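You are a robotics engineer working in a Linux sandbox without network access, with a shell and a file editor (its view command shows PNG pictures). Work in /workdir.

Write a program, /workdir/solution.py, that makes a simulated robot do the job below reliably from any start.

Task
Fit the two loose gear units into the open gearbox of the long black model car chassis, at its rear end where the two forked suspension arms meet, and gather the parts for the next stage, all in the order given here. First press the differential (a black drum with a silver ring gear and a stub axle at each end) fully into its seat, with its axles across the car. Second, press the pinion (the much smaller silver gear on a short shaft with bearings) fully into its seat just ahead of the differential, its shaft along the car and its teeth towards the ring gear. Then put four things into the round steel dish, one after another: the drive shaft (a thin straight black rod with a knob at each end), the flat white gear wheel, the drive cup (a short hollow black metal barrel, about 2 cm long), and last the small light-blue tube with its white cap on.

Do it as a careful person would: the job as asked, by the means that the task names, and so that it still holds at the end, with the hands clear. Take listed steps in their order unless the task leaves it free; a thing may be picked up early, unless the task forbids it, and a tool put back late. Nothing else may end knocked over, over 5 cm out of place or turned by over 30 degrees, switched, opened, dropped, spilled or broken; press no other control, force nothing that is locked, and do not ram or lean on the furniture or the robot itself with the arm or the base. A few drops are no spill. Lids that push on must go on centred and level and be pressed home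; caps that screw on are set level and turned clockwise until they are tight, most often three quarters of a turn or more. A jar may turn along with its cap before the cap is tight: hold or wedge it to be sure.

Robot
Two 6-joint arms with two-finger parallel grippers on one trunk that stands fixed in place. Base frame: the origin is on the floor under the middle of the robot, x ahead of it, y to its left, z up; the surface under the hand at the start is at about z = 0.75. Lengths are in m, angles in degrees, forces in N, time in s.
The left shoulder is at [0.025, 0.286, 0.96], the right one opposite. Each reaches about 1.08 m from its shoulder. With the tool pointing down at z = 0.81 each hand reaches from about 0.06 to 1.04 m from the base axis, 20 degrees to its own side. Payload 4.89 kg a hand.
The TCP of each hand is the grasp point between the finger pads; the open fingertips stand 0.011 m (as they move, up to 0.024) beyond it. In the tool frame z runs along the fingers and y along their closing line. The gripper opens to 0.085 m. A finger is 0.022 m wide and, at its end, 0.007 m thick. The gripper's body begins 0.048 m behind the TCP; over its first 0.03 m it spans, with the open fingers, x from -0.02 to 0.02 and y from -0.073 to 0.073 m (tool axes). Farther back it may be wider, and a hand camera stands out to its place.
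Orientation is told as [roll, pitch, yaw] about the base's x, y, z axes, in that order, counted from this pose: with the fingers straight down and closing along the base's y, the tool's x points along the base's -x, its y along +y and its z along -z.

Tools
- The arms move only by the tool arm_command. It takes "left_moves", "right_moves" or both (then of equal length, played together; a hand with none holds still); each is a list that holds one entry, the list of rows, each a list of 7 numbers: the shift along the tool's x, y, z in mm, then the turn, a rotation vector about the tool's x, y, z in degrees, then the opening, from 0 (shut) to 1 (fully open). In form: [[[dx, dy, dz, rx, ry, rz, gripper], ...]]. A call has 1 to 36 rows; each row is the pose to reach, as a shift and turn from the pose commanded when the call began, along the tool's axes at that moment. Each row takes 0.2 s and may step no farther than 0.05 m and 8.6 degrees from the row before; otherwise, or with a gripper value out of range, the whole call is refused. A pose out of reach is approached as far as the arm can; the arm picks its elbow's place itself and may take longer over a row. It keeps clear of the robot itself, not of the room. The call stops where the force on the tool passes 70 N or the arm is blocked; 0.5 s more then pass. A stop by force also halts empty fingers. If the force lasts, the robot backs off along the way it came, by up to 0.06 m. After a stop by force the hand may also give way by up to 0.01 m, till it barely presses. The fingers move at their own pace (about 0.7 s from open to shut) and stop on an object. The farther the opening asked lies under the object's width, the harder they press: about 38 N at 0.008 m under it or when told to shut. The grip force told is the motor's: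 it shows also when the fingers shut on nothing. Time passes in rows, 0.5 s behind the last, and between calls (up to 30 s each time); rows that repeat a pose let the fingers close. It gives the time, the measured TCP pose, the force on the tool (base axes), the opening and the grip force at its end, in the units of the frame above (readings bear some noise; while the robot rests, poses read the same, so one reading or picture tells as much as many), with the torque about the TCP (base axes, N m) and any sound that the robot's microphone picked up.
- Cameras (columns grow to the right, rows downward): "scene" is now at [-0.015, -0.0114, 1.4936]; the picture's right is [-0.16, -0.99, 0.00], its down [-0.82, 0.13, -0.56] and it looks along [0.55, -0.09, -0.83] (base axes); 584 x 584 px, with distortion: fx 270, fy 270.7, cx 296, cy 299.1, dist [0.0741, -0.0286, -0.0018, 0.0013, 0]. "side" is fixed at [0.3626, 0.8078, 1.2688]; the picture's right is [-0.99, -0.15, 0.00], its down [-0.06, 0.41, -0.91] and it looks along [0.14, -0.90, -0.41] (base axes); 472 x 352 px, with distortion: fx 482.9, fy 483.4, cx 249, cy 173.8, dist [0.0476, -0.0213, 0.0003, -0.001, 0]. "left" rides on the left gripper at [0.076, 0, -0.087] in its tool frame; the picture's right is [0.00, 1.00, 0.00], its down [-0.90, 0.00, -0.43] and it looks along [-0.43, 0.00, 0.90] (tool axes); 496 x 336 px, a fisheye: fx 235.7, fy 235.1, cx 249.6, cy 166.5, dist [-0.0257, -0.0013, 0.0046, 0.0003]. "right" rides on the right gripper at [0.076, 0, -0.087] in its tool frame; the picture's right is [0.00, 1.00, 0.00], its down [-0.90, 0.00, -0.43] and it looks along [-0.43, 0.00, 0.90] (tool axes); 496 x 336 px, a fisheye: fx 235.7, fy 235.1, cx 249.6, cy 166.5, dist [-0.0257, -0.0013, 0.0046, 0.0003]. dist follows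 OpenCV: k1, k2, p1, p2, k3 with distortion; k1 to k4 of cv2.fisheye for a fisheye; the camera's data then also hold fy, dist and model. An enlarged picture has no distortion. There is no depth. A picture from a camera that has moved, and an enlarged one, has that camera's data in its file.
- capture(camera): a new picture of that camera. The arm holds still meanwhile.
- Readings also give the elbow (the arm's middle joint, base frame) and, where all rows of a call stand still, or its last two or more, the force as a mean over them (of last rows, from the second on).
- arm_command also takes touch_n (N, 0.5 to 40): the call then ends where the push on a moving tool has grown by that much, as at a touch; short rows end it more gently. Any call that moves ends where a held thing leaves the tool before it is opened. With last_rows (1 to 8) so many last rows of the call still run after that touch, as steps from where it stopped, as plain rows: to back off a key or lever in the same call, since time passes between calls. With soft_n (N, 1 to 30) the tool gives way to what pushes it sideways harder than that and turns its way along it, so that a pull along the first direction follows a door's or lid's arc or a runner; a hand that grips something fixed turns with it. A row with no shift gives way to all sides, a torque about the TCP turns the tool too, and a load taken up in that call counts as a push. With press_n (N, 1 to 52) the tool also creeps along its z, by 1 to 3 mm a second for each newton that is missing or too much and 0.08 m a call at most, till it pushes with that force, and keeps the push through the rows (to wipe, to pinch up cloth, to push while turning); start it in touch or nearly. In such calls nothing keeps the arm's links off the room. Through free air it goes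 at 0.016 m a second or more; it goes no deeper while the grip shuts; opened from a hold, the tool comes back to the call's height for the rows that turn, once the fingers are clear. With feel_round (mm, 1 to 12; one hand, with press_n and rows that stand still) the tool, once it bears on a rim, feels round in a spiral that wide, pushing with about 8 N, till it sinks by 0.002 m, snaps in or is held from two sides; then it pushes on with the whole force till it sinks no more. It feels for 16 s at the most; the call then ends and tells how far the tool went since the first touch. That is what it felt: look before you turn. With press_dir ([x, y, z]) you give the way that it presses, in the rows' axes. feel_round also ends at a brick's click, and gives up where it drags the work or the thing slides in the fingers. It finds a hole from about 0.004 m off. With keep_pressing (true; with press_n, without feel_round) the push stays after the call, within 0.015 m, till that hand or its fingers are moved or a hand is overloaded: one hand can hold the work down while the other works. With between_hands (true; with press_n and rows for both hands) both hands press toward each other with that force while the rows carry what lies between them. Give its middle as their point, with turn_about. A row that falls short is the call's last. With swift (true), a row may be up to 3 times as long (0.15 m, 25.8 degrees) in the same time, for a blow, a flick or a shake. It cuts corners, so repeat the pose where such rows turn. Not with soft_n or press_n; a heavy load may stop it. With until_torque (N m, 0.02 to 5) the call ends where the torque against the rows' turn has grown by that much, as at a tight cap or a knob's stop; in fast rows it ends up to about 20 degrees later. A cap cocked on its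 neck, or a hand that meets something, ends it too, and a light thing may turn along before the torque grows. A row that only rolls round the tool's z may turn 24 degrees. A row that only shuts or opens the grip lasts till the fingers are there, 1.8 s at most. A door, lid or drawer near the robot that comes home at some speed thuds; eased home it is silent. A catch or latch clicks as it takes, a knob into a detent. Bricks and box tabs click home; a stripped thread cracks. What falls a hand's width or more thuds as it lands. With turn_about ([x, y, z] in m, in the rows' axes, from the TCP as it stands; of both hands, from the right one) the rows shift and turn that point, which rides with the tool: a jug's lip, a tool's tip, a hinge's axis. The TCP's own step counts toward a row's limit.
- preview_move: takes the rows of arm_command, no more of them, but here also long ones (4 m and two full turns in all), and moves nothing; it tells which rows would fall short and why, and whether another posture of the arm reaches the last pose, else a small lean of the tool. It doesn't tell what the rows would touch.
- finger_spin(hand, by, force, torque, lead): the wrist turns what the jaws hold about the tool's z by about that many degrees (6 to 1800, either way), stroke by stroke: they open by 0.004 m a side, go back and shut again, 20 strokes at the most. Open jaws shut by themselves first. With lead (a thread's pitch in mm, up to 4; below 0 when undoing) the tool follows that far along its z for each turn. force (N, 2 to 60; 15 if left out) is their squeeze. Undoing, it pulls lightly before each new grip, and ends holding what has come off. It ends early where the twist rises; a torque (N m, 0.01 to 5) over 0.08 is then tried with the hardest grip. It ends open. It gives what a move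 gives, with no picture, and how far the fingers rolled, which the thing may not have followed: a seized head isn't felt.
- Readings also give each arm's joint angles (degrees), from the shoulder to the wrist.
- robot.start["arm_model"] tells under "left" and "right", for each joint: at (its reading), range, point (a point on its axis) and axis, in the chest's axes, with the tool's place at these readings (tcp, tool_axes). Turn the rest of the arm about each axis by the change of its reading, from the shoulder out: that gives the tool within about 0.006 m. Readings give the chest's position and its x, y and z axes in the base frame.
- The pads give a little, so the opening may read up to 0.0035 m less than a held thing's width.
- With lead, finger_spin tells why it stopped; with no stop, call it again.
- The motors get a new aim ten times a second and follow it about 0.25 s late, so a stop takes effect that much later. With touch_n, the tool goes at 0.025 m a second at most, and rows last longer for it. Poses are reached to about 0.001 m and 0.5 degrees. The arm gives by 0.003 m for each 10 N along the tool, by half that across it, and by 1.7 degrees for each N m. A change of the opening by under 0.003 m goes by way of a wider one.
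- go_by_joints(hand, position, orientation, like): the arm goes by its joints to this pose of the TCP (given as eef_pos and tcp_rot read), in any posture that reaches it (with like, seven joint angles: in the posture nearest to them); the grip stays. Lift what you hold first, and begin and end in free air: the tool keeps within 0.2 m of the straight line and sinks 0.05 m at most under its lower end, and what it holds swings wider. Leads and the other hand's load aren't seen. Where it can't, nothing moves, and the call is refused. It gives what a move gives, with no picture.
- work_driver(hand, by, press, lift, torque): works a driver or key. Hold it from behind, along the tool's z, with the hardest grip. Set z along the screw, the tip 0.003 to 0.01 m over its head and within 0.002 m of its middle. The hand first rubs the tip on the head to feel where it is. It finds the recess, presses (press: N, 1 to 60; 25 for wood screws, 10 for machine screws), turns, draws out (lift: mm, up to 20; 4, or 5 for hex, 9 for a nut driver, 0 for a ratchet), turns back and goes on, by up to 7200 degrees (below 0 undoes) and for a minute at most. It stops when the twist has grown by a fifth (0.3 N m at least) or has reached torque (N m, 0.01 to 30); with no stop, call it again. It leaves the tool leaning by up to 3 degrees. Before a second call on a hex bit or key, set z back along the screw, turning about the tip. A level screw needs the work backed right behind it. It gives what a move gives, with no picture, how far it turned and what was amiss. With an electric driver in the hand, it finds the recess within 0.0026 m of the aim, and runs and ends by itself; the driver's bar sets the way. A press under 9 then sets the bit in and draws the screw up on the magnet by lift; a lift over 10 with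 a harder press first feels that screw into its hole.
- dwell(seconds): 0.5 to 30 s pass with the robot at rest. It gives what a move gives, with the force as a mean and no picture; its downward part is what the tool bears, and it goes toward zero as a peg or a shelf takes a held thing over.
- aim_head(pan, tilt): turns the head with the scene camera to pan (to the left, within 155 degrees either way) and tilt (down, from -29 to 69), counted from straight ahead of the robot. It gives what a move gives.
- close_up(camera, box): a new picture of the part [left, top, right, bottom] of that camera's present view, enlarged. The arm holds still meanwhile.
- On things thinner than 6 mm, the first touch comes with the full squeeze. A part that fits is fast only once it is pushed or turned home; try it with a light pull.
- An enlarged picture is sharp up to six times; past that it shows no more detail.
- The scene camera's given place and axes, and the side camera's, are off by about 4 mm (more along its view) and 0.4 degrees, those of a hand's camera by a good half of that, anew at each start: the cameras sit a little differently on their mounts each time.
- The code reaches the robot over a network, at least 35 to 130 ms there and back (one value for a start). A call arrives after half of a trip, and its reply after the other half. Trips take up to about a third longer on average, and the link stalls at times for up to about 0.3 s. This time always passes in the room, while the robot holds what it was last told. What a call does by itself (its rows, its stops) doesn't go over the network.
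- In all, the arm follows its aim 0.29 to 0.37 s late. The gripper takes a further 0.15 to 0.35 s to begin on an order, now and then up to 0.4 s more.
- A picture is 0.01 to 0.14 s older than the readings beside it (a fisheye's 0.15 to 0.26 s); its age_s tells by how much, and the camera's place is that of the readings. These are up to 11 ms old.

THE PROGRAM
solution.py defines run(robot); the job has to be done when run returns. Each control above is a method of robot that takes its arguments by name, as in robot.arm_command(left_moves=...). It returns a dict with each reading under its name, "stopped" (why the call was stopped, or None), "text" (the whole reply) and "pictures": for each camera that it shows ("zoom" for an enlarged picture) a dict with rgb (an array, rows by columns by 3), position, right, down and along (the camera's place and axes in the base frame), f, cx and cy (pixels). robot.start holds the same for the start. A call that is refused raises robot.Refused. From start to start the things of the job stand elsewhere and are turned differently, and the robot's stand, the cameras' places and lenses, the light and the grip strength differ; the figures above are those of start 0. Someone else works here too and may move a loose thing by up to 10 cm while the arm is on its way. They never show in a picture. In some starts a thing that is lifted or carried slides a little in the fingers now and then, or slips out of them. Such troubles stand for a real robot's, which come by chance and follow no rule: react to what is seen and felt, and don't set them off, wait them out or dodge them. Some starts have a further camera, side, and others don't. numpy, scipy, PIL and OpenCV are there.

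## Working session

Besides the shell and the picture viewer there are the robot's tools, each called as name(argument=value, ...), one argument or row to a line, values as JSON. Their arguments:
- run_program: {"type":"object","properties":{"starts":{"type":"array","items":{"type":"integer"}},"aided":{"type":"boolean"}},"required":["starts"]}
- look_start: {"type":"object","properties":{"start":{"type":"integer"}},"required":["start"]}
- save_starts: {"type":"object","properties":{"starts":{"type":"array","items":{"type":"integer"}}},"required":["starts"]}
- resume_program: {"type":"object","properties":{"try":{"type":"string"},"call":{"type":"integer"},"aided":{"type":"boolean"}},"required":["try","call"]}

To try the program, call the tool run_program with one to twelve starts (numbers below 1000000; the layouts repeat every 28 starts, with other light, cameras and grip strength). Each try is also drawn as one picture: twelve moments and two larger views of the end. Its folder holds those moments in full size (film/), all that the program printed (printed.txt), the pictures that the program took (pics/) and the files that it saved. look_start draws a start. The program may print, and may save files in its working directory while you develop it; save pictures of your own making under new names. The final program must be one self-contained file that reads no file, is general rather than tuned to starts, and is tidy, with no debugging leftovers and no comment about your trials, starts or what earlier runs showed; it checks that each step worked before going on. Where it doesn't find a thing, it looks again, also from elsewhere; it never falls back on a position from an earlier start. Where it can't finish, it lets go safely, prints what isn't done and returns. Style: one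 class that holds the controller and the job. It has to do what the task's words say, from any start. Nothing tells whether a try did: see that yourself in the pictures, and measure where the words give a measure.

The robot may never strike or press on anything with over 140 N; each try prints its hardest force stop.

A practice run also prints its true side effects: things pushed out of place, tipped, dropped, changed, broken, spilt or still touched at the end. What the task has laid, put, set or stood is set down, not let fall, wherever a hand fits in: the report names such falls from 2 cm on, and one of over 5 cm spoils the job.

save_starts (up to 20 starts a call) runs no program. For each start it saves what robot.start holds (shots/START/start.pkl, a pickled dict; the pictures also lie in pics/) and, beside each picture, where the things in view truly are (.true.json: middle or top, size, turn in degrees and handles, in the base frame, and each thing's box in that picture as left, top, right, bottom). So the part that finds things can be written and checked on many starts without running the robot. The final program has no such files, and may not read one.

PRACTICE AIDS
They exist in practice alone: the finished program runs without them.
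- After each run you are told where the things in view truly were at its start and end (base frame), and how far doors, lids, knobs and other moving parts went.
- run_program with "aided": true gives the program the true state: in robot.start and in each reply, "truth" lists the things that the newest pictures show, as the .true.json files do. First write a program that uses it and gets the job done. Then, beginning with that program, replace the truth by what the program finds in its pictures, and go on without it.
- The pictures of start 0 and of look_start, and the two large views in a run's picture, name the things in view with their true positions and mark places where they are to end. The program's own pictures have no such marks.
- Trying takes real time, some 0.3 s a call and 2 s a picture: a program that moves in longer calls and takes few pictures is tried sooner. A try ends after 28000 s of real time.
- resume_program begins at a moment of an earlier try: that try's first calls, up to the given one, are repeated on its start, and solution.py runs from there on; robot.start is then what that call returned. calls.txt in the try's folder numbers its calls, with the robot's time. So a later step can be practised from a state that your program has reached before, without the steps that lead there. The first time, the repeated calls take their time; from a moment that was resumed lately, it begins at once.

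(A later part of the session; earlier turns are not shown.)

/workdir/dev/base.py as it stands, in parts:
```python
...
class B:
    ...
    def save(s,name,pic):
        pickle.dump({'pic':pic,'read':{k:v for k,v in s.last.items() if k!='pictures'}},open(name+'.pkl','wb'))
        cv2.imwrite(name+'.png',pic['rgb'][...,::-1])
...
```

```bash
cd /workdir && wc -l solution.py && grep -n -i -E "open\(|imwrite|truth|pickle|trial|debug|np\.load|np\.save" solution.py; grep -n "^class \|^def \|    def " solution.py
```

```text
960 solution.py
16:def shift(x=0.0, y=0.0, z=0.0):
22:def turn(x=0.0, y=0.0, z=0.0):
29:def rotation_vector(pose):
33:def place(pose):
37:def heading(pose):
41:def slope(pose):
45:def carried(pose, points):
49:def wrap(angle):
53:def length(vector):
72:def ring(x, radius, height=None):
76:def cone(x0, radius0, x1, radius1, tone):
80:def ball(x, radius):
84:def disc(x, y, z, radius, tone):
88:def block(xs, ys, zs):
92:def mirrored(tone, *corners):
126:def fingertip(width):
131:def pads(width):
138:def fingers(width):
151:def project(view, points):
156:def pixels_per_metre(view, point):
160:def extent(shape):
164:def lying(shape, x, y, floor, yaw):
168:def shade(shape, view, blur):
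178:def outline(shape, pose, view):
214:def seek_edges(image, pixels, normals, signs, reach):
230:def fit(shape, guess, views, slack, reach=2.5 * MM):
236:    def moved(change):
273:def candidates(shape, view, poses, radius, free, count):
312:def plainness(shape, pose, view):
317:    def brightness(pixels):
330:def search(shape, view, centre, floor, radius, yaws=None, free=True):
344:def search_tumbled(shape, views, centre, radius):
356:def distinct(found, least):
379:def hold_at(at, width, below, beside=0, play=9, squeeze=0, least=0.8, twist=0):
402:def posture(hand, tool):
414:def attitude(hand, tool):
423:class GearboxJob:
426:    def __init__(self, robot):
444:    def tool(self):
449:    def width(self):
452:    def take_readings(self, reply):
456:    def send(self, steps, **options):
460:    def move(self, goal, stride=0.03, touch=None):
483:    def settle(self, goal, stride=0.03, within=(0.6, 0.6, 0.8)):
492:    def set_jaws(self, width):
498:    def close_up(self, camera, point, radius):
518:    def look(self, point, radius):
528:    def calibrate(self):
541:    def survey(self, pan):
548:    def spot(self, name):
557:    def glance(self, name, centre):
563:    def trace(self, name, centre, radius):
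572:    def leads(self, name):
584:    def examine(self, name, guess):
595:    def recognise(self, name, guess):
605:    def find(self, name):
614:    def in_dish(self, pose):
617:    def sight_gearbox(self, guess):
625:    def find_gearbox(self):
627:        def guesses():
644:    def choose_hand(self, *points):
646:        def distance(hand):
654:    def within_reach(self, tool, bend=20):
665:    def rise(self):
672:    def park(self):
676:    def hover(self, point, yaw=0.0, height=0.11):
686:    def grasp_pose(self, pose, hold, lean):
689:        def lack(tool):
699:    def approach(self, pose, hold, lean):
705:    def grasp(self, name, pose, hold, lean):
728:    def pick(self, name, lean=0.0):
749:    def let_go(self, margin=4 * MM):
756:    def laying_pose(self, spot, floor):
764:    def set_down(self, goal):
769:    def put_back(self):
778:    def recover(self):
798:    def seat(self, name):
816:    def lean_at(self, tips):
824:    def insert(self, name, seat):
826:        def tool_at(height):
846:    def check_grip(self):
862:    def press(self, name):
873:    def work_home(self, name, along):
895:    def resists_pull(self):
905:    def gather(self, name):
927:    def prepare(self):
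932:    def attempt(self, step, name):
943:    def run(self):
959:def run(robot):
```

```bash
cd /workdir && for s in 842 854 866; do echo == $s; wc -l runs/107_start$s/calls.txt; grep -n -i -E "left the tool|thud|click|snap" runs/107_start$s/calls.txt | cut -c1-260; tail -2 runs/107_start$s/calls.txt | cut -c1-200; done; ls runs/109_start854 runs/110_start866
```

```text
== 842
306 runs/107_start842/calls.txt
305 552.5 s close_up
306 556.5 s arm_command
== 854
258 runs/107_start854/calls.txt
257 474.6 s close_up
258 478.9 s arm_command
== 866
270 runs/107_start866/calls.txt
269 495.0 s close_up
270 499.0 s arm_command
runs/109_start854:
calls.txt
film
film.png
insp_dish.png
insp_gearbox.png
pics
printed.txt
solution.py

runs/110_start866:
calls.txt
film
film.png
insp_dish.png
insp_gearbox.png
pics
printed.txt
solution.py
```

View /workdir/runs/107_start854/film.png

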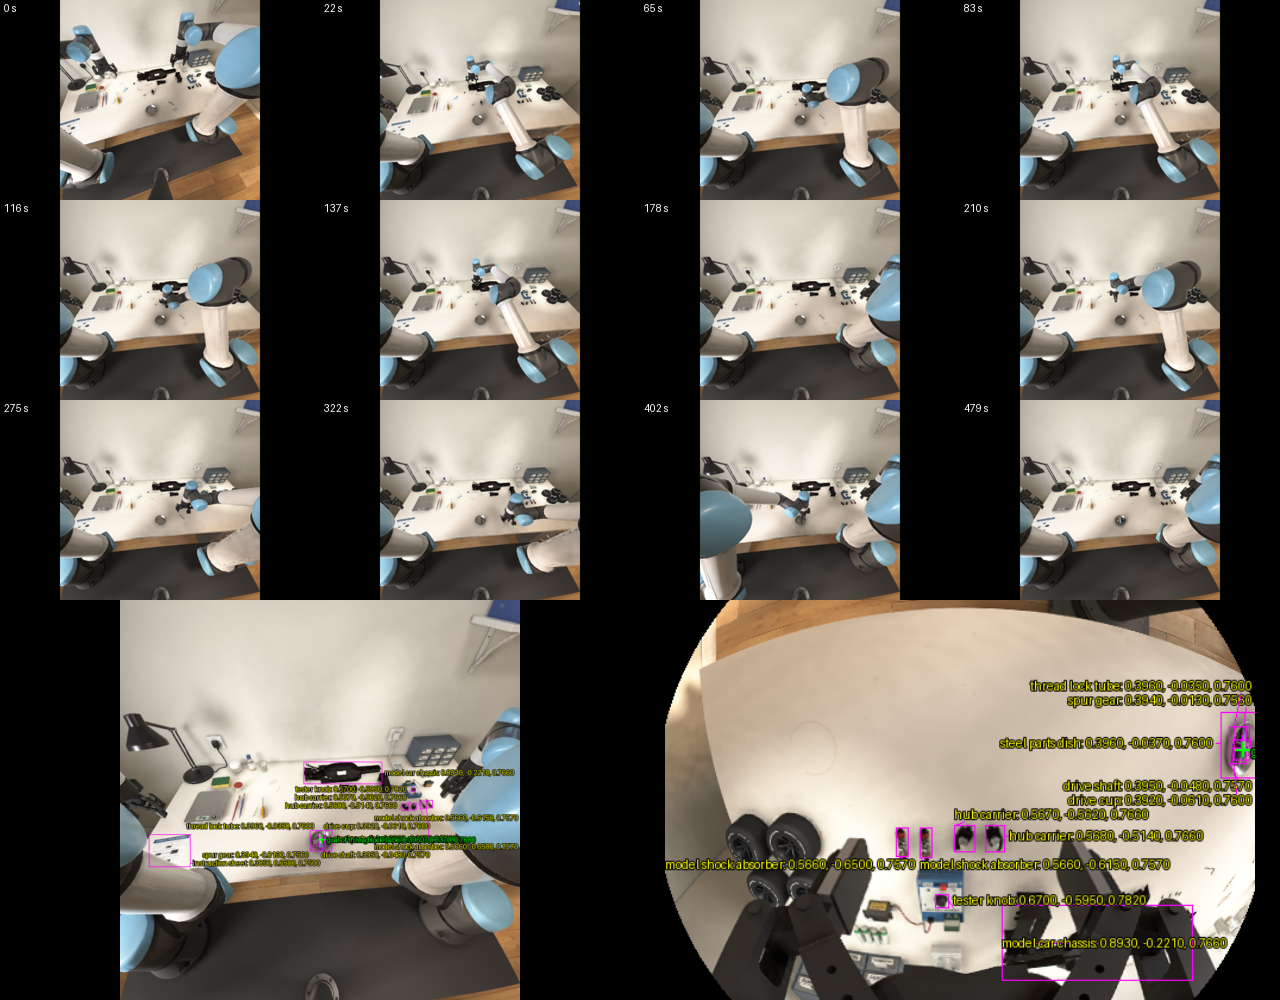

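View /workdir/runs/107_start866/film.png

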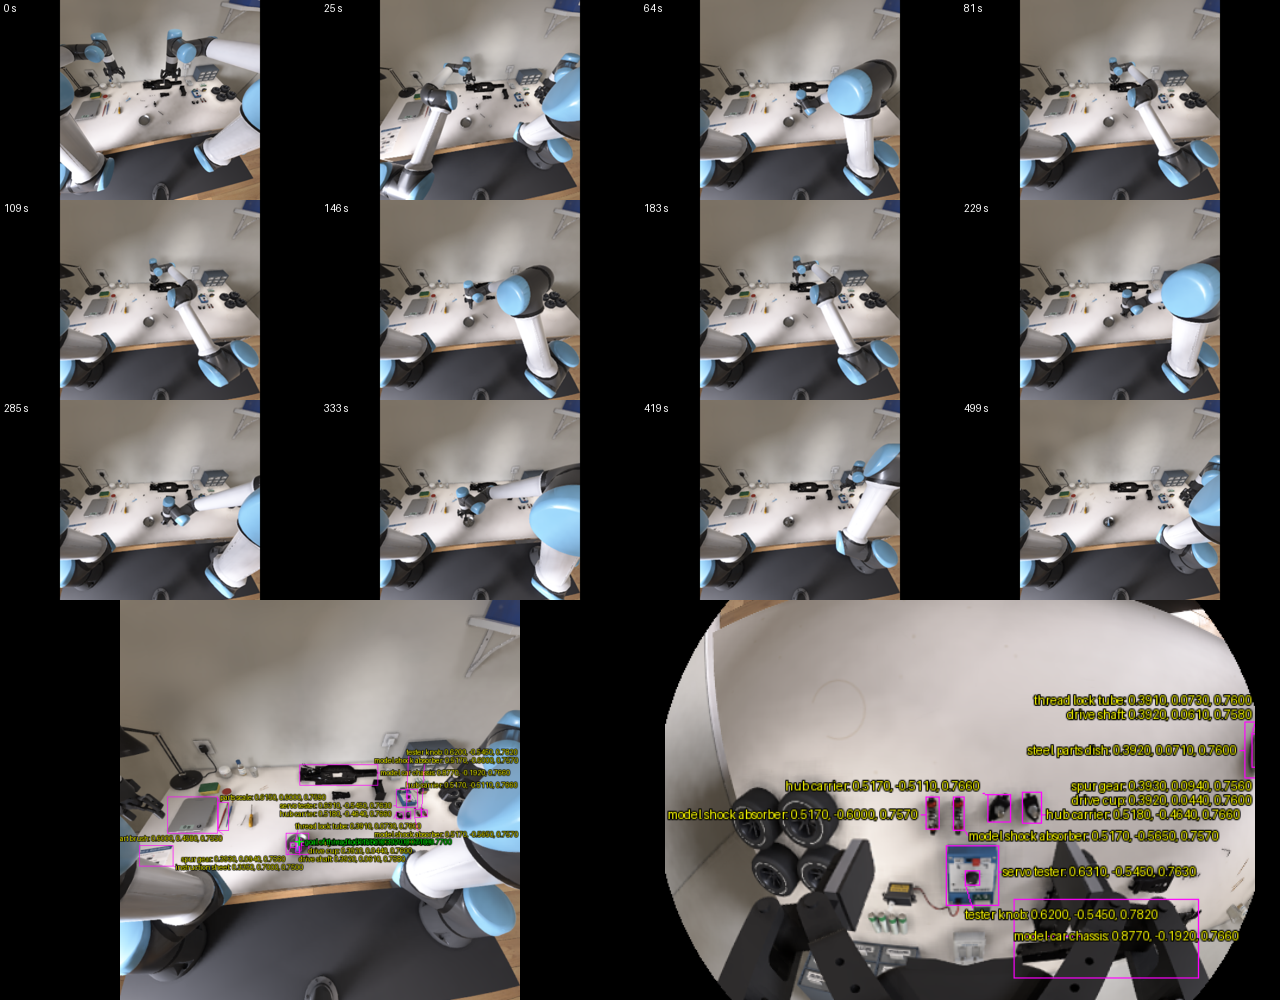

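```bash
cd /workdir && sed -n 365,960p solution.py
```

```text
# ---------------------------------------------------------------- the robot

DOWN = turn(y=180)                                          # the tool with its fingers straight down
MOUNT = shift(0.0757, 0, -0.087) @ turn(y=-25.5) @ turn(z=90)   # a hand's camera in the tool frame
SIDE = {"left": 1, "right": -1}
OPEN = 0.085
TRIES = 10

# A way to hold a thing: the place on its axis, its width there, how far the fingertips' middle lies
# below and beside that place, the open fingers' play, the opening asked for to grip, the least depth
# that will do where the fingers touch something, and the fingers' turn away from the axis.
Hold = namedtuple("Hold", "at width below beside play squeeze least twist")


def hold_at(at, width, below, beside=0, play=9, squeeze=0, least=0.8, twist=0):
    return Hold(*np.multiply((at, width, below, beside, play, squeeze, least), MM), twist)


STUBS = {"differential": hold_at(-26, 10, 3, -4.4, 5, least=2.2), "pinion": hold_at(-11, 5.7, 3, -6.5, 6)}
HOLDS = {       # the first for a thing that lies free on the table, the others for awkward places
    "differential": [hold_at(-7, 24, 3), hold_at(0, 24, 4, -6), STUBS["differential"], hold_at(26, 10, 2, 5, 5),
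                     hold_at(9, 33.6, 4, 8)],
    "pinion": [hold_at(-6, 11.5, 3), hold_at(0, 11.5, 3), STUBS["pinion"], hold_at(0, 11.5, 3, 9),
               hold_at(0, 11.5, 3, -9), hold_at(-2, 27, 3, twist=90)],
    "drive shaft": [hold_at(0, 3.3, 2.2), hold_at(0, 3.3, 2.2), hold_at(13, 3.3, 2.2), hold_at(-13, 3.3, 2.2)],
    "white gear": [hold_at(0, 25.5, 4.2, twist=twist) for twist in (0, 90, 45, -45, 0)],
    "drive cup": [hold_at(0, 12, 4.5), hold_at(0, 12, 4), hold_at(0, 18, 4, twist=90)],
    "tube": [hold_at(7, 17, 2.8, squeeze=10), hold_at(7, 17, 2.8, squeeze=10), hold_at(-15, 21, 2, squeeze=14)],
}
SEATS = {"differential": shift(-0.6 * MM), "pinion": shift(-0.8 * MM, -26 * MM) @ turn(z=90)}
DISH_SPOTS = {"drive shaft": shift(y=-9 * MM), "white gear": shift(y=22 * MM) @ turn(z=90),
              "drive cup": shift(y=-23 * MM) @ turn(z=90), "tube": shift(y=3.5 * MM)}
DISH_FLOOR = 4 * MM

Posture = namedtuple("Posture", "bearing bend radius")


def posture(hand, tool):
    """The bearing of the arm's plane, the bend of its elbow (degrees) and the wrist's level
    distance from the shoulder at a pose of the tool."""
    wrist = place(tool) - 0.242 * tool[:3, 2] - [0.06, 0.42 * SIDE[hand], 0.96]
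    bearing = np.arctan2(wrist[1], wrist[0]) + SIDE[hand] * np.arcsin(min(0.134 / length(wrist[:2]), 1.0))
    plane = np.array([[np.cos(bearing), np.sin(bearing), 0.0], UP])
    ahead, up = plane @ tool[:3, 2]
    span = length(plane @ wrist - 0.1 * np.array([-up, ahead]) / np.hypot(ahead, up))
    bend = np.arccos(np.clip((span ** 2 - 0.425 ** 2 - 0.392 ** 2) / (2 * 0.425 * 0.392), -1, 1))
    return Posture(np.degrees(bearing), np.degrees(bend), length(wrist[:2]))


def attitude(hand, tool):
    """The tool's place, lean and yaw, the yaw counted so that the wrist stays short of its stops."""
    axis = np.cross(-UP, tool[:3, 2])
    lean = axis / max(length(axis), 1e-9) * np.degrees(np.arctan2(length(axis), -tool[2, 2]))
    bearing = posture(hand, tool).bearing
    yaw = bearing + np.clip(wrap(heading(turn(*-lean) @ tool @ DOWN) - bearing), -173, 173)
    return np.array([*place(tool), *lean, yaw])


class GearboxJob:
    """The controller and the job. A step that goes wrong raises RuntimeError and is tried anew."""

    def __init__(self, robot):
        self.robot = robot
        self.readings = robot.start
        self.hand = "right"
        self.opening = {hand: OPEN for hand in SIDE}
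        self.mount = {}
        self.table = 0.75
        self.gearbox = None         # the pose of the differential's seat
        self.snapped = False
        self.tiles = {}             # the head camera's enlarged views of the table
        self.where = {}             # the pose in which each thing was last seen
        self.home = {}              # the pose in which it lay before it was first taken
        self.held = None            # the name of the thing in the hand
        self.hold = None
        self.grip = None            # its pose in the tool frame

    # ------------------------------------------------------------ moving

    def tool(self):
        pose = shift(*self.readings[self.hand + "_eef_pos"])
        pose[:3, :3] = Rotation.from_euler("xyz", self.readings[self.hand + "_tcp_rot"], degrees=True).as_matrix()
        return pose @ DOWN

    def width(self):
        return self.readings[self.hand + "_width"]

    def take_readings(self, reply):
        self.readings = reply
        self.snapped |= any(line.startswith("heard") and "snap" in line for line in reply["text"].splitlines())

    def send(self, steps, **options):
        rows = [[*map(float, step), self.opening[self.hand] / OPEN] for step in steps]
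        self.take_readings(self.robot.arm_command(**{self.hand + "_moves": [rows]}, **options))

    def move(self, goal, stride=0.03, touch=None):
        """Goes straight to the goal, by stride a row. Tells whether a touch of that force ended it."""
        while True:
            here = self.tool()
            start, end = attitude(self.hand, here), attitude(self.hand, goal)
            swing = length(end[3:6] - start[3:6]) + abs(end[6] - start[6])
            count = int(max(length(end[:3] - start[:3]) / stride, swing / 6)) + 1
            steps = []
            for row in range(1, min(count + 2, 36) + 1):
                on = start + (end - start) * min(row / count, 1.0)
                step = inverse(here) @ shift(*on[:3]) @ turn(*on[3:6]) @ turn(z=on[6]) @ DOWN
                steps.append([*place(step) / MM, *rotation_vector(step)])
            self.send(steps, **({"touch_n": touch} if touch else {}))
            stopped = self.readings["stopped"]
            if stopped and touch and "as much as was asked" in stopped:
                return True
            if stopped:
                raise RuntimeError(stopped)
            if "out of reach" in self.readings["text"] and length(place(self.tool()) - place(goal)) > 3 * MM:
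                raise RuntimeError("a pose is out of the %s hand's reach" % self.hand)
            if count <= 36:
                return False

    def settle(self, goal, stride=0.03, within=(0.6, 0.6, 0.8)):
        """Goes to the goal and corrects till the fingertips are that near (mm, along the tool's axes)."""
        for _ in range(8):
            self.move(goal, stride)
            miss = inverse(goal) @ self.tool()
            at_tips = np.abs(carried(miss, 0.02 * UP) - 0.02 * UP)
            if np.all(at_tips < np.multiply(within, MM)) and length(rotation_vector(miss)) < 0.6:
                return

    def set_jaws(self, width):
        self.opening[self.hand] = width
        self.send(np.zeros((3, 6)))

    # ------------------------------------------------------------ looking

    def close_up(self, camera, point, radius):
        """An enlarged picture of a ball round a point that is given in the camera's axes."""
        whole = self.robot.start["pictures"][camera]
        across = np.cross(point, [0, 1, 0])
        upright = np.cross(point, across)
        rim = point + radius * (np.outer(CIRCLE.real, across / length(across))
                                + np.outer(CIRCLE.imag, upright / length(upright)))
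        angles = np.arctan2(length(rim[:, :2]), rim[:, 2])
        spread = angles if whole.get("model") == "fisheye" else np.tan(angles)
        pixels = whole["f"] * rim[:, :2] * (spread / length(rim[:, :2]))[:, None] + [whole["cx"], whole["cy"]]
        size = np.array(whole["rgb"].shape[1::-1])
        half = np.clip(np.ptp(pixels, axis=0).max(), size[0] / 6, size[1]) / 2
        middle = np.clip((pixels.min(axis=0) + pixels.max(axis=0)) / 2, half, size - half)
        box = [float(value) for value in (*(middle - half), *(middle + half))]
        picture = self.robot.close_up(camera=camera, box=box)["pictures"]["zoom"]
        pose = shift(*picture["position"])
        pose[:3, :3] = np.transpose([picture["right"], picture["down"], picture["along"]])
        lens = [[picture["f"], 0, picture["cx"] - 0.5], [0, picture["f"], picture["cy"] - 0.5], [0, 0, 1]]
        return View(picture["rgb"], pose, np.array(lens))

    def look(self, point, radius):
        """The hand camera's view of a ball round a point, once the arm is at rest."""
        self.take_readings(self.robot.dwell(seconds=0.5))
        camera = self.tool() @ self.mount.get(self.hand, MOUNT)
        screens = fingers(self.width())
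        if self.held:
            screens += [carried(self.grip, corners) for corners, _ in SHAPES[self.held].pieces]
        view = self.close_up(self.hand, carried(inverse(camera), point), radius)
        return view._replace(pose=camera, screens=[carried(self.tool(), corners) for corners in screens])

    def calibrate(self):
        """Finds how the camera sits on this hand from where it sees the open fingers' pads."""
        for x, y in ((0.36, 0.42), (0.38, 0.30), (0.45, 0.20), (0.34, 0.52)):
            self.move(shift(x, y * SIDE[self.hand], self.table + 0.1) @ DOWN, 0.045)
            view = self.look(place(self.tool()), 0.06)._replace(pose=MOUNT, screens=())
            fits = [fit(pads(OPEN), shift(z=z), [view], (5, 5, 5, 0, 0, 0), reach=8 * MM) for z in (-0.005, 0, 0.005)]
            rough = max(fits, key=lambda found: found[1])[0]
            pose, seen = fit(pads(OPEN), rough, [view], (2, 2, 2, 0.3, 0.3, 0.3), reach=MM)
            if seen > 0.85:
                self.mount[self.hand] = inverse(pose) @ MOUNT
                return
        raise RuntimeError("the %s camera doesn't see its fingers" % self.hand)

    def survey(self, pan):
        """The head camera's wide view of the table, with the arms out of the way."""
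        self.park()
        self.robot.aim_head(pan=pan, tilt=50)
        self.take_readings(self.robot.dwell(seconds=0.5))
        return self.close_up("scene", UP, 0.6)

    def spot(self, name):
        """The likeliest poses of a loose thing in the head camera's enlarged pictures."""
        if not self.tiles:
            head = inverse(self.survey(-5).pose)
            for centre in [(x, y) for y in (-0.07, -0.4, 0.26) for x in (0.38, 0.8)]:
                self.tiles[centre] = self.close_up("scene", carried(head, [*centre, self.table]), 0.23)
        return distinct([entry for centre, view in self.tiles.items()
                         for entry in search(SHAPES[name], view, centre, self.table, 0.26)], 0.4)

    def glance(self, name, centre):
        """The likeliest poses of a thing in a hand camera's wide view of the table round a place."""
        if not self.hover(centre):
            return []
        return distinct(search(SHAPES[name], self.look(centre, 0.15), centre, self.table, 0.13), 0.5)

    def trace(self, name, centre, radius):
        """Scored poses, from views from two sides, of a thing that may have fallen from the hand near a place."""
        shape = SHAPES[name]
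        if name not in self.home or shape.flat:
            return []
        centre = np.array([centre[0], centre[1], self.table + shape.rest + 0.013])
        views = [self.look(centre, radius + extent(shape) + 0.008) for yaw in (0, 90) if self.hover(centre, yaw)]
        return search_tumbled(shape, views, centre, radius)

    def leads(self, name):
        """Where to look for a thing: where it was, round about there, and then all over the table."""
        for pose in [self.where[name]] if name in self.where else self.spot(name)[:1]:
            yield pose
            yield from self.glance(name, place(pose))
            yield from distinct(self.trace(name, place(pose), 0.09), 0.45)
        self.tiles = {}
        yield from self.spot(name)
        for x in (0.4, 0.62, 0.84):
            for y in (-0.3, -0.1, 0.1, 0.3):
                yield from self.glance(name, np.array([x, y, self.table]))

    def examine(self, name, guess):
        """The pose of the thing if it lies flat at that place, on the table or in the dish."""
        shape, area = SHAPES[name], (place(guess), self.table, 0.025)
        inside = name != "dish" and self.in_dish(guess)
        if inside:
            area = place(self.where["dish"]), self.table + DISH_FLOOR, 0.035
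        if not self.hover(area[0]):
            return None
        pose, score = search(shape, self.look(area[0], area[2] + extent(shape)), *area, free=not inside)[0]
        return pose if score > shape.proof - (0.15 if inside else 0.05) else None

    def recognise(self, name, guess):
        """The pose of the thing if it lies at that place, flat or tumbled."""
        flat = self.examine(name, guess)
        if flat is not None and self.in_dish(flat):
            return flat
        for pose, score in self.trace(name, place(guess if flat is None else flat), 0.012)[:1]:
            if score > SHAPES[name].proof and (flat is None or length(place(pose) - place(flat)) > 3 * MM):
                return pose
        return flat

    def find(self, name):
        """Looks for a loose thing and gives its pose."""
        for guess in chain(self.leads(name), self.leads(name)):
            pose = self.recognise(name, guess)
            if pose is not None:
                self.where[name] = pose
                return pose
        raise LookupError("the %s is nowhere in sight" % name)

    def in_dish(self, pose):
        return "dish" in self.where and length((place(pose) - place(self.where["dish"]))[:2]) < 0.04

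    def sight_gearbox(self, guess):
        """The gearbox's pose as the hand's camera sees it near the guess, or None."""
        yaws = heading(guess) + np.array([0, -2, 2, -4, 4, -6, 6])
        pose = search(GEARBOX, self.look(place(guess), 0.06), place(guess), self.table, 0.035, yaws, free=False)[0][0]
        slack = (3, 3, 0.1, 0, 0, 1) if self.held else (3, 3, 3, 0, 0, 3)
        pose, seen = fit(GEARBOX, pose, [self.look(place(pose), 0.038)], slack)
        return pose if seen > 0.72 else None

    def find_gearbox(self):
        """Measures the gearbox's pose, and with it the table's height, with the open hand over it."""
        def guesses():
            if self.gearbox is not None:
                yield self.gearbox
            for pan in (-8, -30, 15):
                found = search(SHAPES["chassis"], self.survey(pan), carried(turn(z=pan), [0.6, 0, 0]), self.table, 0.5)
                yield from (pose @ shift(z=GEARBOX.rest) for pose in distinct(found, 0.45))

        for guess in guesses():
            for twist in (0, 90 * np.sign(wrap(-heading(guess)))):
                pose = self.sight_gearbox(guess) if self.hover(place(guess), heading(guess) + twist, 0.09) else None
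                if pose is not None:
                    self.gearbox, self.table = pose, pose[2, 3] - GEARBOX.rest
                    return
        raise RuntimeError("the gearbox is not in sight")

    # ------------------------------------------------------------ handling
< truncated lines 279-299 >
... reach" % self.hand)

    def rise(self):
        """Draws the empty hand back along its fingers, above the things on the table, and opens it."""
        lack = self.table + 0.09 - self.tool()[2, 3]
        if lack > 0.005:
            self.move(self.within_reach(self.tool() @ shift(z=lack / self.tool()[2, 2])), 0.015)
        self.opening[self.hand] = OPEN

    def park(self):
        self.rise()
        self.move(shift(0.42, 0.56 * SIDE[self.hand], self.table + 0.25) @ DOWN, 0.045)

    def hover(self, point, yaw=0.0, height=0.11):
        """Brings an open hand over a place. Tells whether one reaches it."""
        tool = shift(point[0], point[1], self.table + height) @ turn(z=yaw) @ DOWN
        if point[0] < 0.2 or not 0.17 < min(posture(hand, tool).radius for hand in SIDE) < 1.05:
            return False
        self.choose_hand(point)
        self.rise()
        self.move(self.within_reach(tool))
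        return True

    def grasp_pose(self, pose, hold, lean):
        """The tool's pose for a hold on a thing, leaning by so much along the thing's axis. It gives way,
        first sideways and then upwards, to keep the corners of the shut fingertips off the table."""
        def lack(tool):
            side = hold.width / 2 / MM + 7
            corners = block((-11, 11), (-side, side), (fingertip(hold.width) / MM,))
            return max(self.table + 0.8 * MM - carried(tool, corners)[:, 2].min(), 0.0)

        goal = self.within_reach(pose @ shift(hold.at) @ turn(y=-lean) @ shift(hold.beside, 0, -hold.below)
                                 @ turn(z=hold.twist) @ DOWN @ shift(z=-fingertip(hold.width)))
        goal = goal @ shift(np.clip(50 * goal[2, 0] * lack(goal), -7 * MM, 7 * MM))
        return shift(z=lack(goal)) @ goal

    def approach(self, pose, hold, lean):
        self.opening[self.hand] = hold.width + hold.play
        goal = self.grasp_pose(pose, hold, lean)
        back = max(0.04, (self.table + 0.068 - goal[2, 3]) / -goal[2, 2])
        self.move(self.within_reach(goal @ shift(z=-back)))

    def grasp(self, name, pose, hold, lean):
        """Lowers the fingers round a thing and shuts them. Tells whether there was room for that."""
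        goal, start = self.grasp_pose(pose, hold, lean), self.tool()
        touched = self.move(goal @ shift(z=-0.014), 0.004, touch=3)
        if not touched:
            self.settle(goal @ shift(z=-0.014), 0.01, (1, 1, 2))
            touched = self.move(goal, 0.0015, touch=3)
        if touched:
            if self.tool()[2, 3] - goal[2, 3] > hold.below - hold.least:
                self.move(start, 0.008)
                return False
            goal[2, 3] = self.tool()[2, 3] + 0.7 * MM
        self.settle(goal, within=(0.7, 0.7, 0.5))
        self.set_jaws(hold.squeeze)
        self.home.setdefault(name, pose)
        if not 0.7 * hold.width < self.width() < hold.width + 4 * MM:
            self.set_jaws(hold.width + hold.play)
            raise RuntimeError("the fingers missed the %s" % name)
        self.held, self.hold, self.grip = name, hold, inverse(self.tool()) @ pose
        if not hold.twist:      # the pads centre and square what they grip
            self.grip = shift(self.grip[0, 3], 0, self.grip[2, 3]) @ turn(y=180 + slope(self.grip))
        return True

    def pick(self, name, lean=0.0):
        """Takes a thing from where it lies. Tells whether it is held in the usual way."""
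        shape, pose, (usual, *others) = SHAPES[name], self.where[name], HOLDS[name]
        askew = wrap(posture(self.hand, pose @ DOWN).bearing - heading(pose))
        pose = pose @ turn(z=shape.period * np.round(askew / shape.period))
        if abs(pose[2, 3] - self.table - shape.rest) < 1.5 * MM and abs(slope(pose) - shape.slope) < 0.1:
            self.approach(pose, usual, lean)
            view = self.look(place(pose), extent(shape) + 0.012)
            pose, seen = fit(shape, pose, [view], (5, 5, 0.3, 0, 0, 5 * (shape.period > 1)))
            if seen < shape.proof:
                raise RuntimeError("the %s has moved" % name)
            self.grasp(name, pose, usual, lean)
        for hold in others:
            if not self.held:
                self.approach(pose, hold, -slope(pose))
                self.grasp(name, pose, hold, -slope(pose))
        if not self.held:
            raise RuntimeError("there is no room for the fingers at the %s" % name)
        self.move(self.within_reach(shift(z=0.033) @ self.tool()), 0.008)
        return self.hold is usual

    def let_go(self, margin=4 * MM):
        """Opens the fingers a little and draws them back along themselves."""
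        self.where[self.held] = self.tool() @ self.grip
        self.held = None
        self.set_jaws(max(self.width(), self.hold.width) + margin)
        self.move(self.within_reach(self.tool() @ shift(z=-0.03)), 0.006)

    def laying_pose(self, spot, floor):
        """The tool's pose that lays the held thing on a floor at a spot, as flat as the wrist allows."""
        shape = SHAPES[self.held]
        tool = lying(shape, *place(spot)[:2], floor, heading(spot)) @ inverse(self.grip)
        lean = attitude(self.hand, tool)[3:6]
        centre = place(tool @ self.grip)
        return shift(*centre) @ turn(*-lean * max(0, 1 - 30 / max(length(lean), 1))) @ shift(*-centre) @ tool

    def set_down(self, goal):
        """Lowers the held thing from above the tool's goal till it touches, and lets it go."""
        self.move(shift(z=-4 * MM) @ goal, 0.0015, touch=2)
        self.let_go()

    def put_back(self):
        """Lays the held thing on the table where it lay at first."""
        goal = self.within_reach(self.laying_pose(self.home[self.held], self.table))
        height = max(self.tool()[2, 3], self.table + 0.085)
        for pose in (self.tool(), goal):
            self.move(self.within_reach(shift(z=height - pose[2, 3]) @ pose), 0.015)
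        self.move(shift(z=0.025) @ goal, 0.01)
        self.set_down(goal)

    def recover(self):
        """Ends with the hand empty and clear."""
        self.tiles = {}
        while self.held:
            self.take_readings(self.robot.dwell(seconds=2))
            if self.width() < self.hold.squeeze + 0.8 * MM:
                lost = self.tool() @ self.grip      # a moving hand stops well past the place of a fall
                back = place(self.where[self.held]) - place(lost)
                self.where[self.held] = shift(*back * 0.05 / max(length(back), 0.05)) @ lost
                self.held = None
                break
            try:
                self.put_back()
            except RuntimeError:
                if "left the tool" not in self.readings["text"]:
                    raise
        self.rise()

    # ------------------------------------------------------------ the gear units

    def seat(self, name):
        """Takes one gear unit a step towards its seat, from wherever it is."""
        if self.snapped:
            return
        self.find_gearbox()
        off = inverse(self.gearbox @ SEATS[name]) @ self.find(name)
        self.choose_hand(place(self.where[name]), place(self.gearbox))
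        lean = self.lean_at(self.gearbox @ SEATS[name] @ shift(HOLDS[name][0].at, 0, 0.022))
        if np.all(np.abs(place(off)) < np.multiply((5, 2, 3), MM)) and off[0, 0] > 0.99:
            self.work_home(name, off[0, 3])
        elif self.pick(name, lean if name == "differential" else 0.0):
            self.insert(name, SEATS[name] @ turn(x=0.0 if name == "differential" else -lean))
        else:
            raise RuntimeError("the %s needs a better hold" % name)
        self.press(name)
        if not self.snapped:
            raise RuntimeError("the %s hasn't snapped in" % name)

    def lean_at(self, tips):
        """The least lean across the car with which the fingertips reach this place."""
        for lean in sorted(range(-35, 36), key=abs):
            tool = shift(*place(tips)) @ turn(z=heading(self.gearbox)) @ turn(y=-lean) @ DOWN @ shift(z=-0.024)
            if posture(self.hand, tool).bend > 16:
                return lean
        raise RuntimeError("the gearbox is out of reach")

    def insert(self, name, seat):
        """Carries the held unit over its seat, checks both, lowers it in and lets it go."""
        def tool_at(height):
            return self.within_reach(shift(z=height) @ self.gearbox @ seat @ inverse(self.grip), 12)

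        over = shift(*0.6 * (place(self.gearbox) - place(self.gearbox @ seat))) @ tool_at(0.025)
        self.move(shift(*(place(self.tool()) - place(over))[:2]) @ over, 0.01)
        self.move(over, 0.02)
        pose = self.sight_gearbox(self.gearbox)
        if pose is None or length(place(pose) - place(self.gearbox)) > 0.012:
            raise RuntimeError("the chassis has moved")
        self.gearbox = pose
        self.move(tool_at(0.024), 0.004)
        self.check_grip()
        self.settle(tool_at(0.018 if name == "differential" else 0.013), 0.004, (0.4, 0.5, 1))
        if not self.move(tool_at(0.009), 0.001, touch=2):
            self.settle(tool_at(0.009), within=(0.5, 0.6, 1))
            self.move(tool_at(0), 0.0005, touch=2)
        if self.tool()[2, 3] > tool_at(0.01)[2, 3]:
            raise RuntimeError("the %s doesn't enter the gearbox" % name)
        self.let_go(7 * MM)

    def check_grip(self):
        """Measures how the held unit has slid or tipped between the pads."""
        shape = SHAPES[self.held]._replace(backdrop=BACKDROP)
        view = self.look(place(self.tool() @ self.grip), 0.038)
        view = view._replace(pose=self.mount[self.hand], screens=fingers(self.width()))
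        slack = (2, 0.3, 2, 0, 8 if self.held == "differential" else 0, 0.5)
        pose, seen = max((fit(shape, self.grip @ turn(y=tip), [view], slack) for tip in (0, slack[4], -slack[4])),
                         key=lambda found: found[1])
        sight = place(pose) - place(view.pose)
        slide = place(pose) - place(self.grip)
        slide -= sight * (slide @ sight) / (sight @ sight)      # one picture tells little about depth
        tip = rotation_vector(inverse(self.grip) @ pose)[1]
        if seen < 0.5 or length(slide) > 2 * MM or abs(tip) > 10:
            raise RuntimeError("the %s has slid in the fingers" % self.held)
        self.grip = shift(*slide) @ self.grip @ turn(y=tip)

    def press(self, name):
        """Presses on the unit's top with the shut fingers."""
        along, top = (-9 * MM, 12 * MM) if name == "differential" else (-6 * MM, 5.8 * MM)
        tips = self.gearbox @ SEATS[name] @ shift(along, 0, top)
        goal = (shift(*place(tips)) @ turn(z=heading(self.gearbox)) @ turn(y=-self.lean_at(tips @ shift(z=0.015)))
                @ turn(z=heading(SEATS[name])) @ DOWN @ shift(z=-fingertip(0)))
        self.set_jaws(0)
        self.settle(shift(z=0.009) @ goal, 0.005, (1, 1, 2))
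        self.move(shift(z=-0.006) @ goal, 0.0005, touch=9)
        self.move(self.within_reach(self.tool() @ shift(z=-0.02)), 0.005)

    def work_home(self, name, along):
        """Holds a unit that lies loose in its seat, so far along its axis, by the shaft, and presses and rocks
        it by turns. The bearings roll on a little along the seat's walls each time, till they snap in."""
        for inward in (0, 1, 2):        # a suspension link passes close by the fingers' outer edge
            pose = self.gearbox @ SEATS[name] @ shift(min(along, 0) + inward * MM)
            self.approach(pose, STUBS[name], 0.0)
            if self.grasp(name, pose, STUBS[name], 0.0):
                break
        else:
            raise RuntimeError("there is no room for the fingers at the %s" % name)
        axes = self.tool()[:3, :3].T @ pose[:3, :3]
        pressing = (-1.8, -3.6, -3.6, 0)        # a harder push on the shaft would lever the unit out
        centring = [(0, 0, 1.5)] + [(-along / MM, 0, up) for up in (1.5, *pressing)]
        rocking = [(0, 1.2, 0), (0, 1.2, 1.4), (0, -1.2, 1.4), (0, -1.2, 0)] + [(0, 0, up) for up in pressing]
        for path in [centring] + 16 * [rocking]:
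            self.send([[*axes @ step, 0, 0, 0] for step in np.repeat(path, 2, axis=0)])
            if self.snapped or self.readings["stopped"] or self.width() < 0.7 * self.hold.width:
                break
        else:
            self.snapped |= self.resists_pull()
        self.let_go()

    def resists_pull(self):
        """Lifts the held unit a little and tells whether the chassis hangs on it."""
        start = self.tool()
        self.move(shift(z=3 * MM) @ start, 0.001)
        load = -np.mean([self.robot.dwell(seconds=2)[self.hand + "_wrist_force"][2] for _ in range(5)])
        self.move(start, 0.001)
        return bool(load > 2)

    # ------------------------------------------------------------ the dish

    def gather(self, name):
        """Lays one thing in its own spot in the dish."""
        centre = place(self.find("dish"))
        if self.in_dish(self.find(name)):
            return
        self.choose_hand(place(self.where[name]), centre)
        self.pick(name)
        spot = shift(*centre) @ DISH_SPOTS[name]
        if abs(wrap(heading(spot) - posture(self.hand, spot @ DOWN).bearing)) > 90:
            spot = spot @ turn(z=180)
        goal = self.within_reach(self.laying_pose(spot, self.table + DISH_FLOOR))
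        self.move(shift(z=0.029) @ goal, 0.02)
        pose, score = search(SHAPES["dish"], self.look(centre, 0.08), centre, self.table, 0.03, free=False)[0]
        if score < 0.55 or length(place(pose) - centre) > 0.011:
            raise RuntimeError("the dish has moved")
        self.settle(shift(z=0.024) @ goal, 0.01, (1, 1, 2))
        self.set_down(goal)
        if not self.in_dish(self.find(name)):
            raise RuntimeError("the %s is not in the dish" % name)

    # ------------------------------------------------------------ the job

    def prepare(self):
        for self.hand in SIDE:
            self.calibrate()
            self.park()

    def attempt(self, step, name):
        self.snapped = False
        for _ in range(TRIES):
            try:
                step(name)
                return
            except (RuntimeError, self.robot.Refused) as trouble:
                print("Trying again:", trouble)
                self.recover()
        raise RuntimeError("too many tries")

    def run(self):
        steps = [(self.seat, name) for name in SEATS] + [(self.gather, name) for name in DISH_SPOTS]
        try:
            self.prepare()
            while steps:
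                self.attempt(*steps[0])
                steps.pop(0)
        except (RuntimeError, LookupError, self.robot.Refused) as trouble:
            print("Not done: %s (%s)" % (", ".join(name for _, name in steps), trouble))
        try:
            self.recover()
            self.park()
        except (RuntimeError, self.robot.Refused) as trouble:
            print("The %s hand isn't parked (%s)" % (self.hand, trouble))


def run(robot):
    GearboxJob(robot).run()
```

```bash
cd /workdir && ls runs/107_start854/pics | head -8; ls runs/107_start854/pics | wc -l; ls runs/107_start866/pics | wc -l
cat > /tmp/mont.py <<'E'
import glob, os
from PIL import Image, ImageDraw
def mont(files, labels, out, cols, s):
    rows=(len(files)+cols-1)//cols
    M=Image.new('RGB',(cols*s,rows*s))
    d=ImageDraw.Draw(M)
    for i,(f,l) in enumerate(zip(files,labels)):
        M.paste(Image.open(f).convert('RGB').resize((s,s),Image.LANCZOS),((i%cols)*s,(i//cols)*s))
        d.rectangle([(i%cols)*s,(i//cols)*s,(i%cols)*s+30,(i//cols)*s+12],fill='black')
        d.text(((i%cols)*s+2,(i//cols)*s),l,fill='yellow')
    M.save(out)
for kind in ('gearbox','dish'):
    fs=sorted([f for n in range(108,120) for f in glob.glob(f'runs/{n}_*/insp_{kind}.png')], key=lambda f:f.split('start')[1])
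    mont(fs,[f.split('start')[1][:3] for f in fs],f'/tmp/end_{kind}.png',4,360)
for s in (854,866):
    fs=sorted(glob.glob(f'runs/107_start{s}/pics/*zoom*.png'))
    print(s,len(fs))
    if fs: mont(fs,[os.path.basename(f)[:3] for f in fs],f'/tmp/zooms_{s}.png',9,170)
E
python3 /tmp/mont.py
```

```text
000_left.json
000_left.png
000_right.json
000_right.png
000_scene.json
000_scene.png
000_side.json
000_side.png
122
142
854 57
866 67
```

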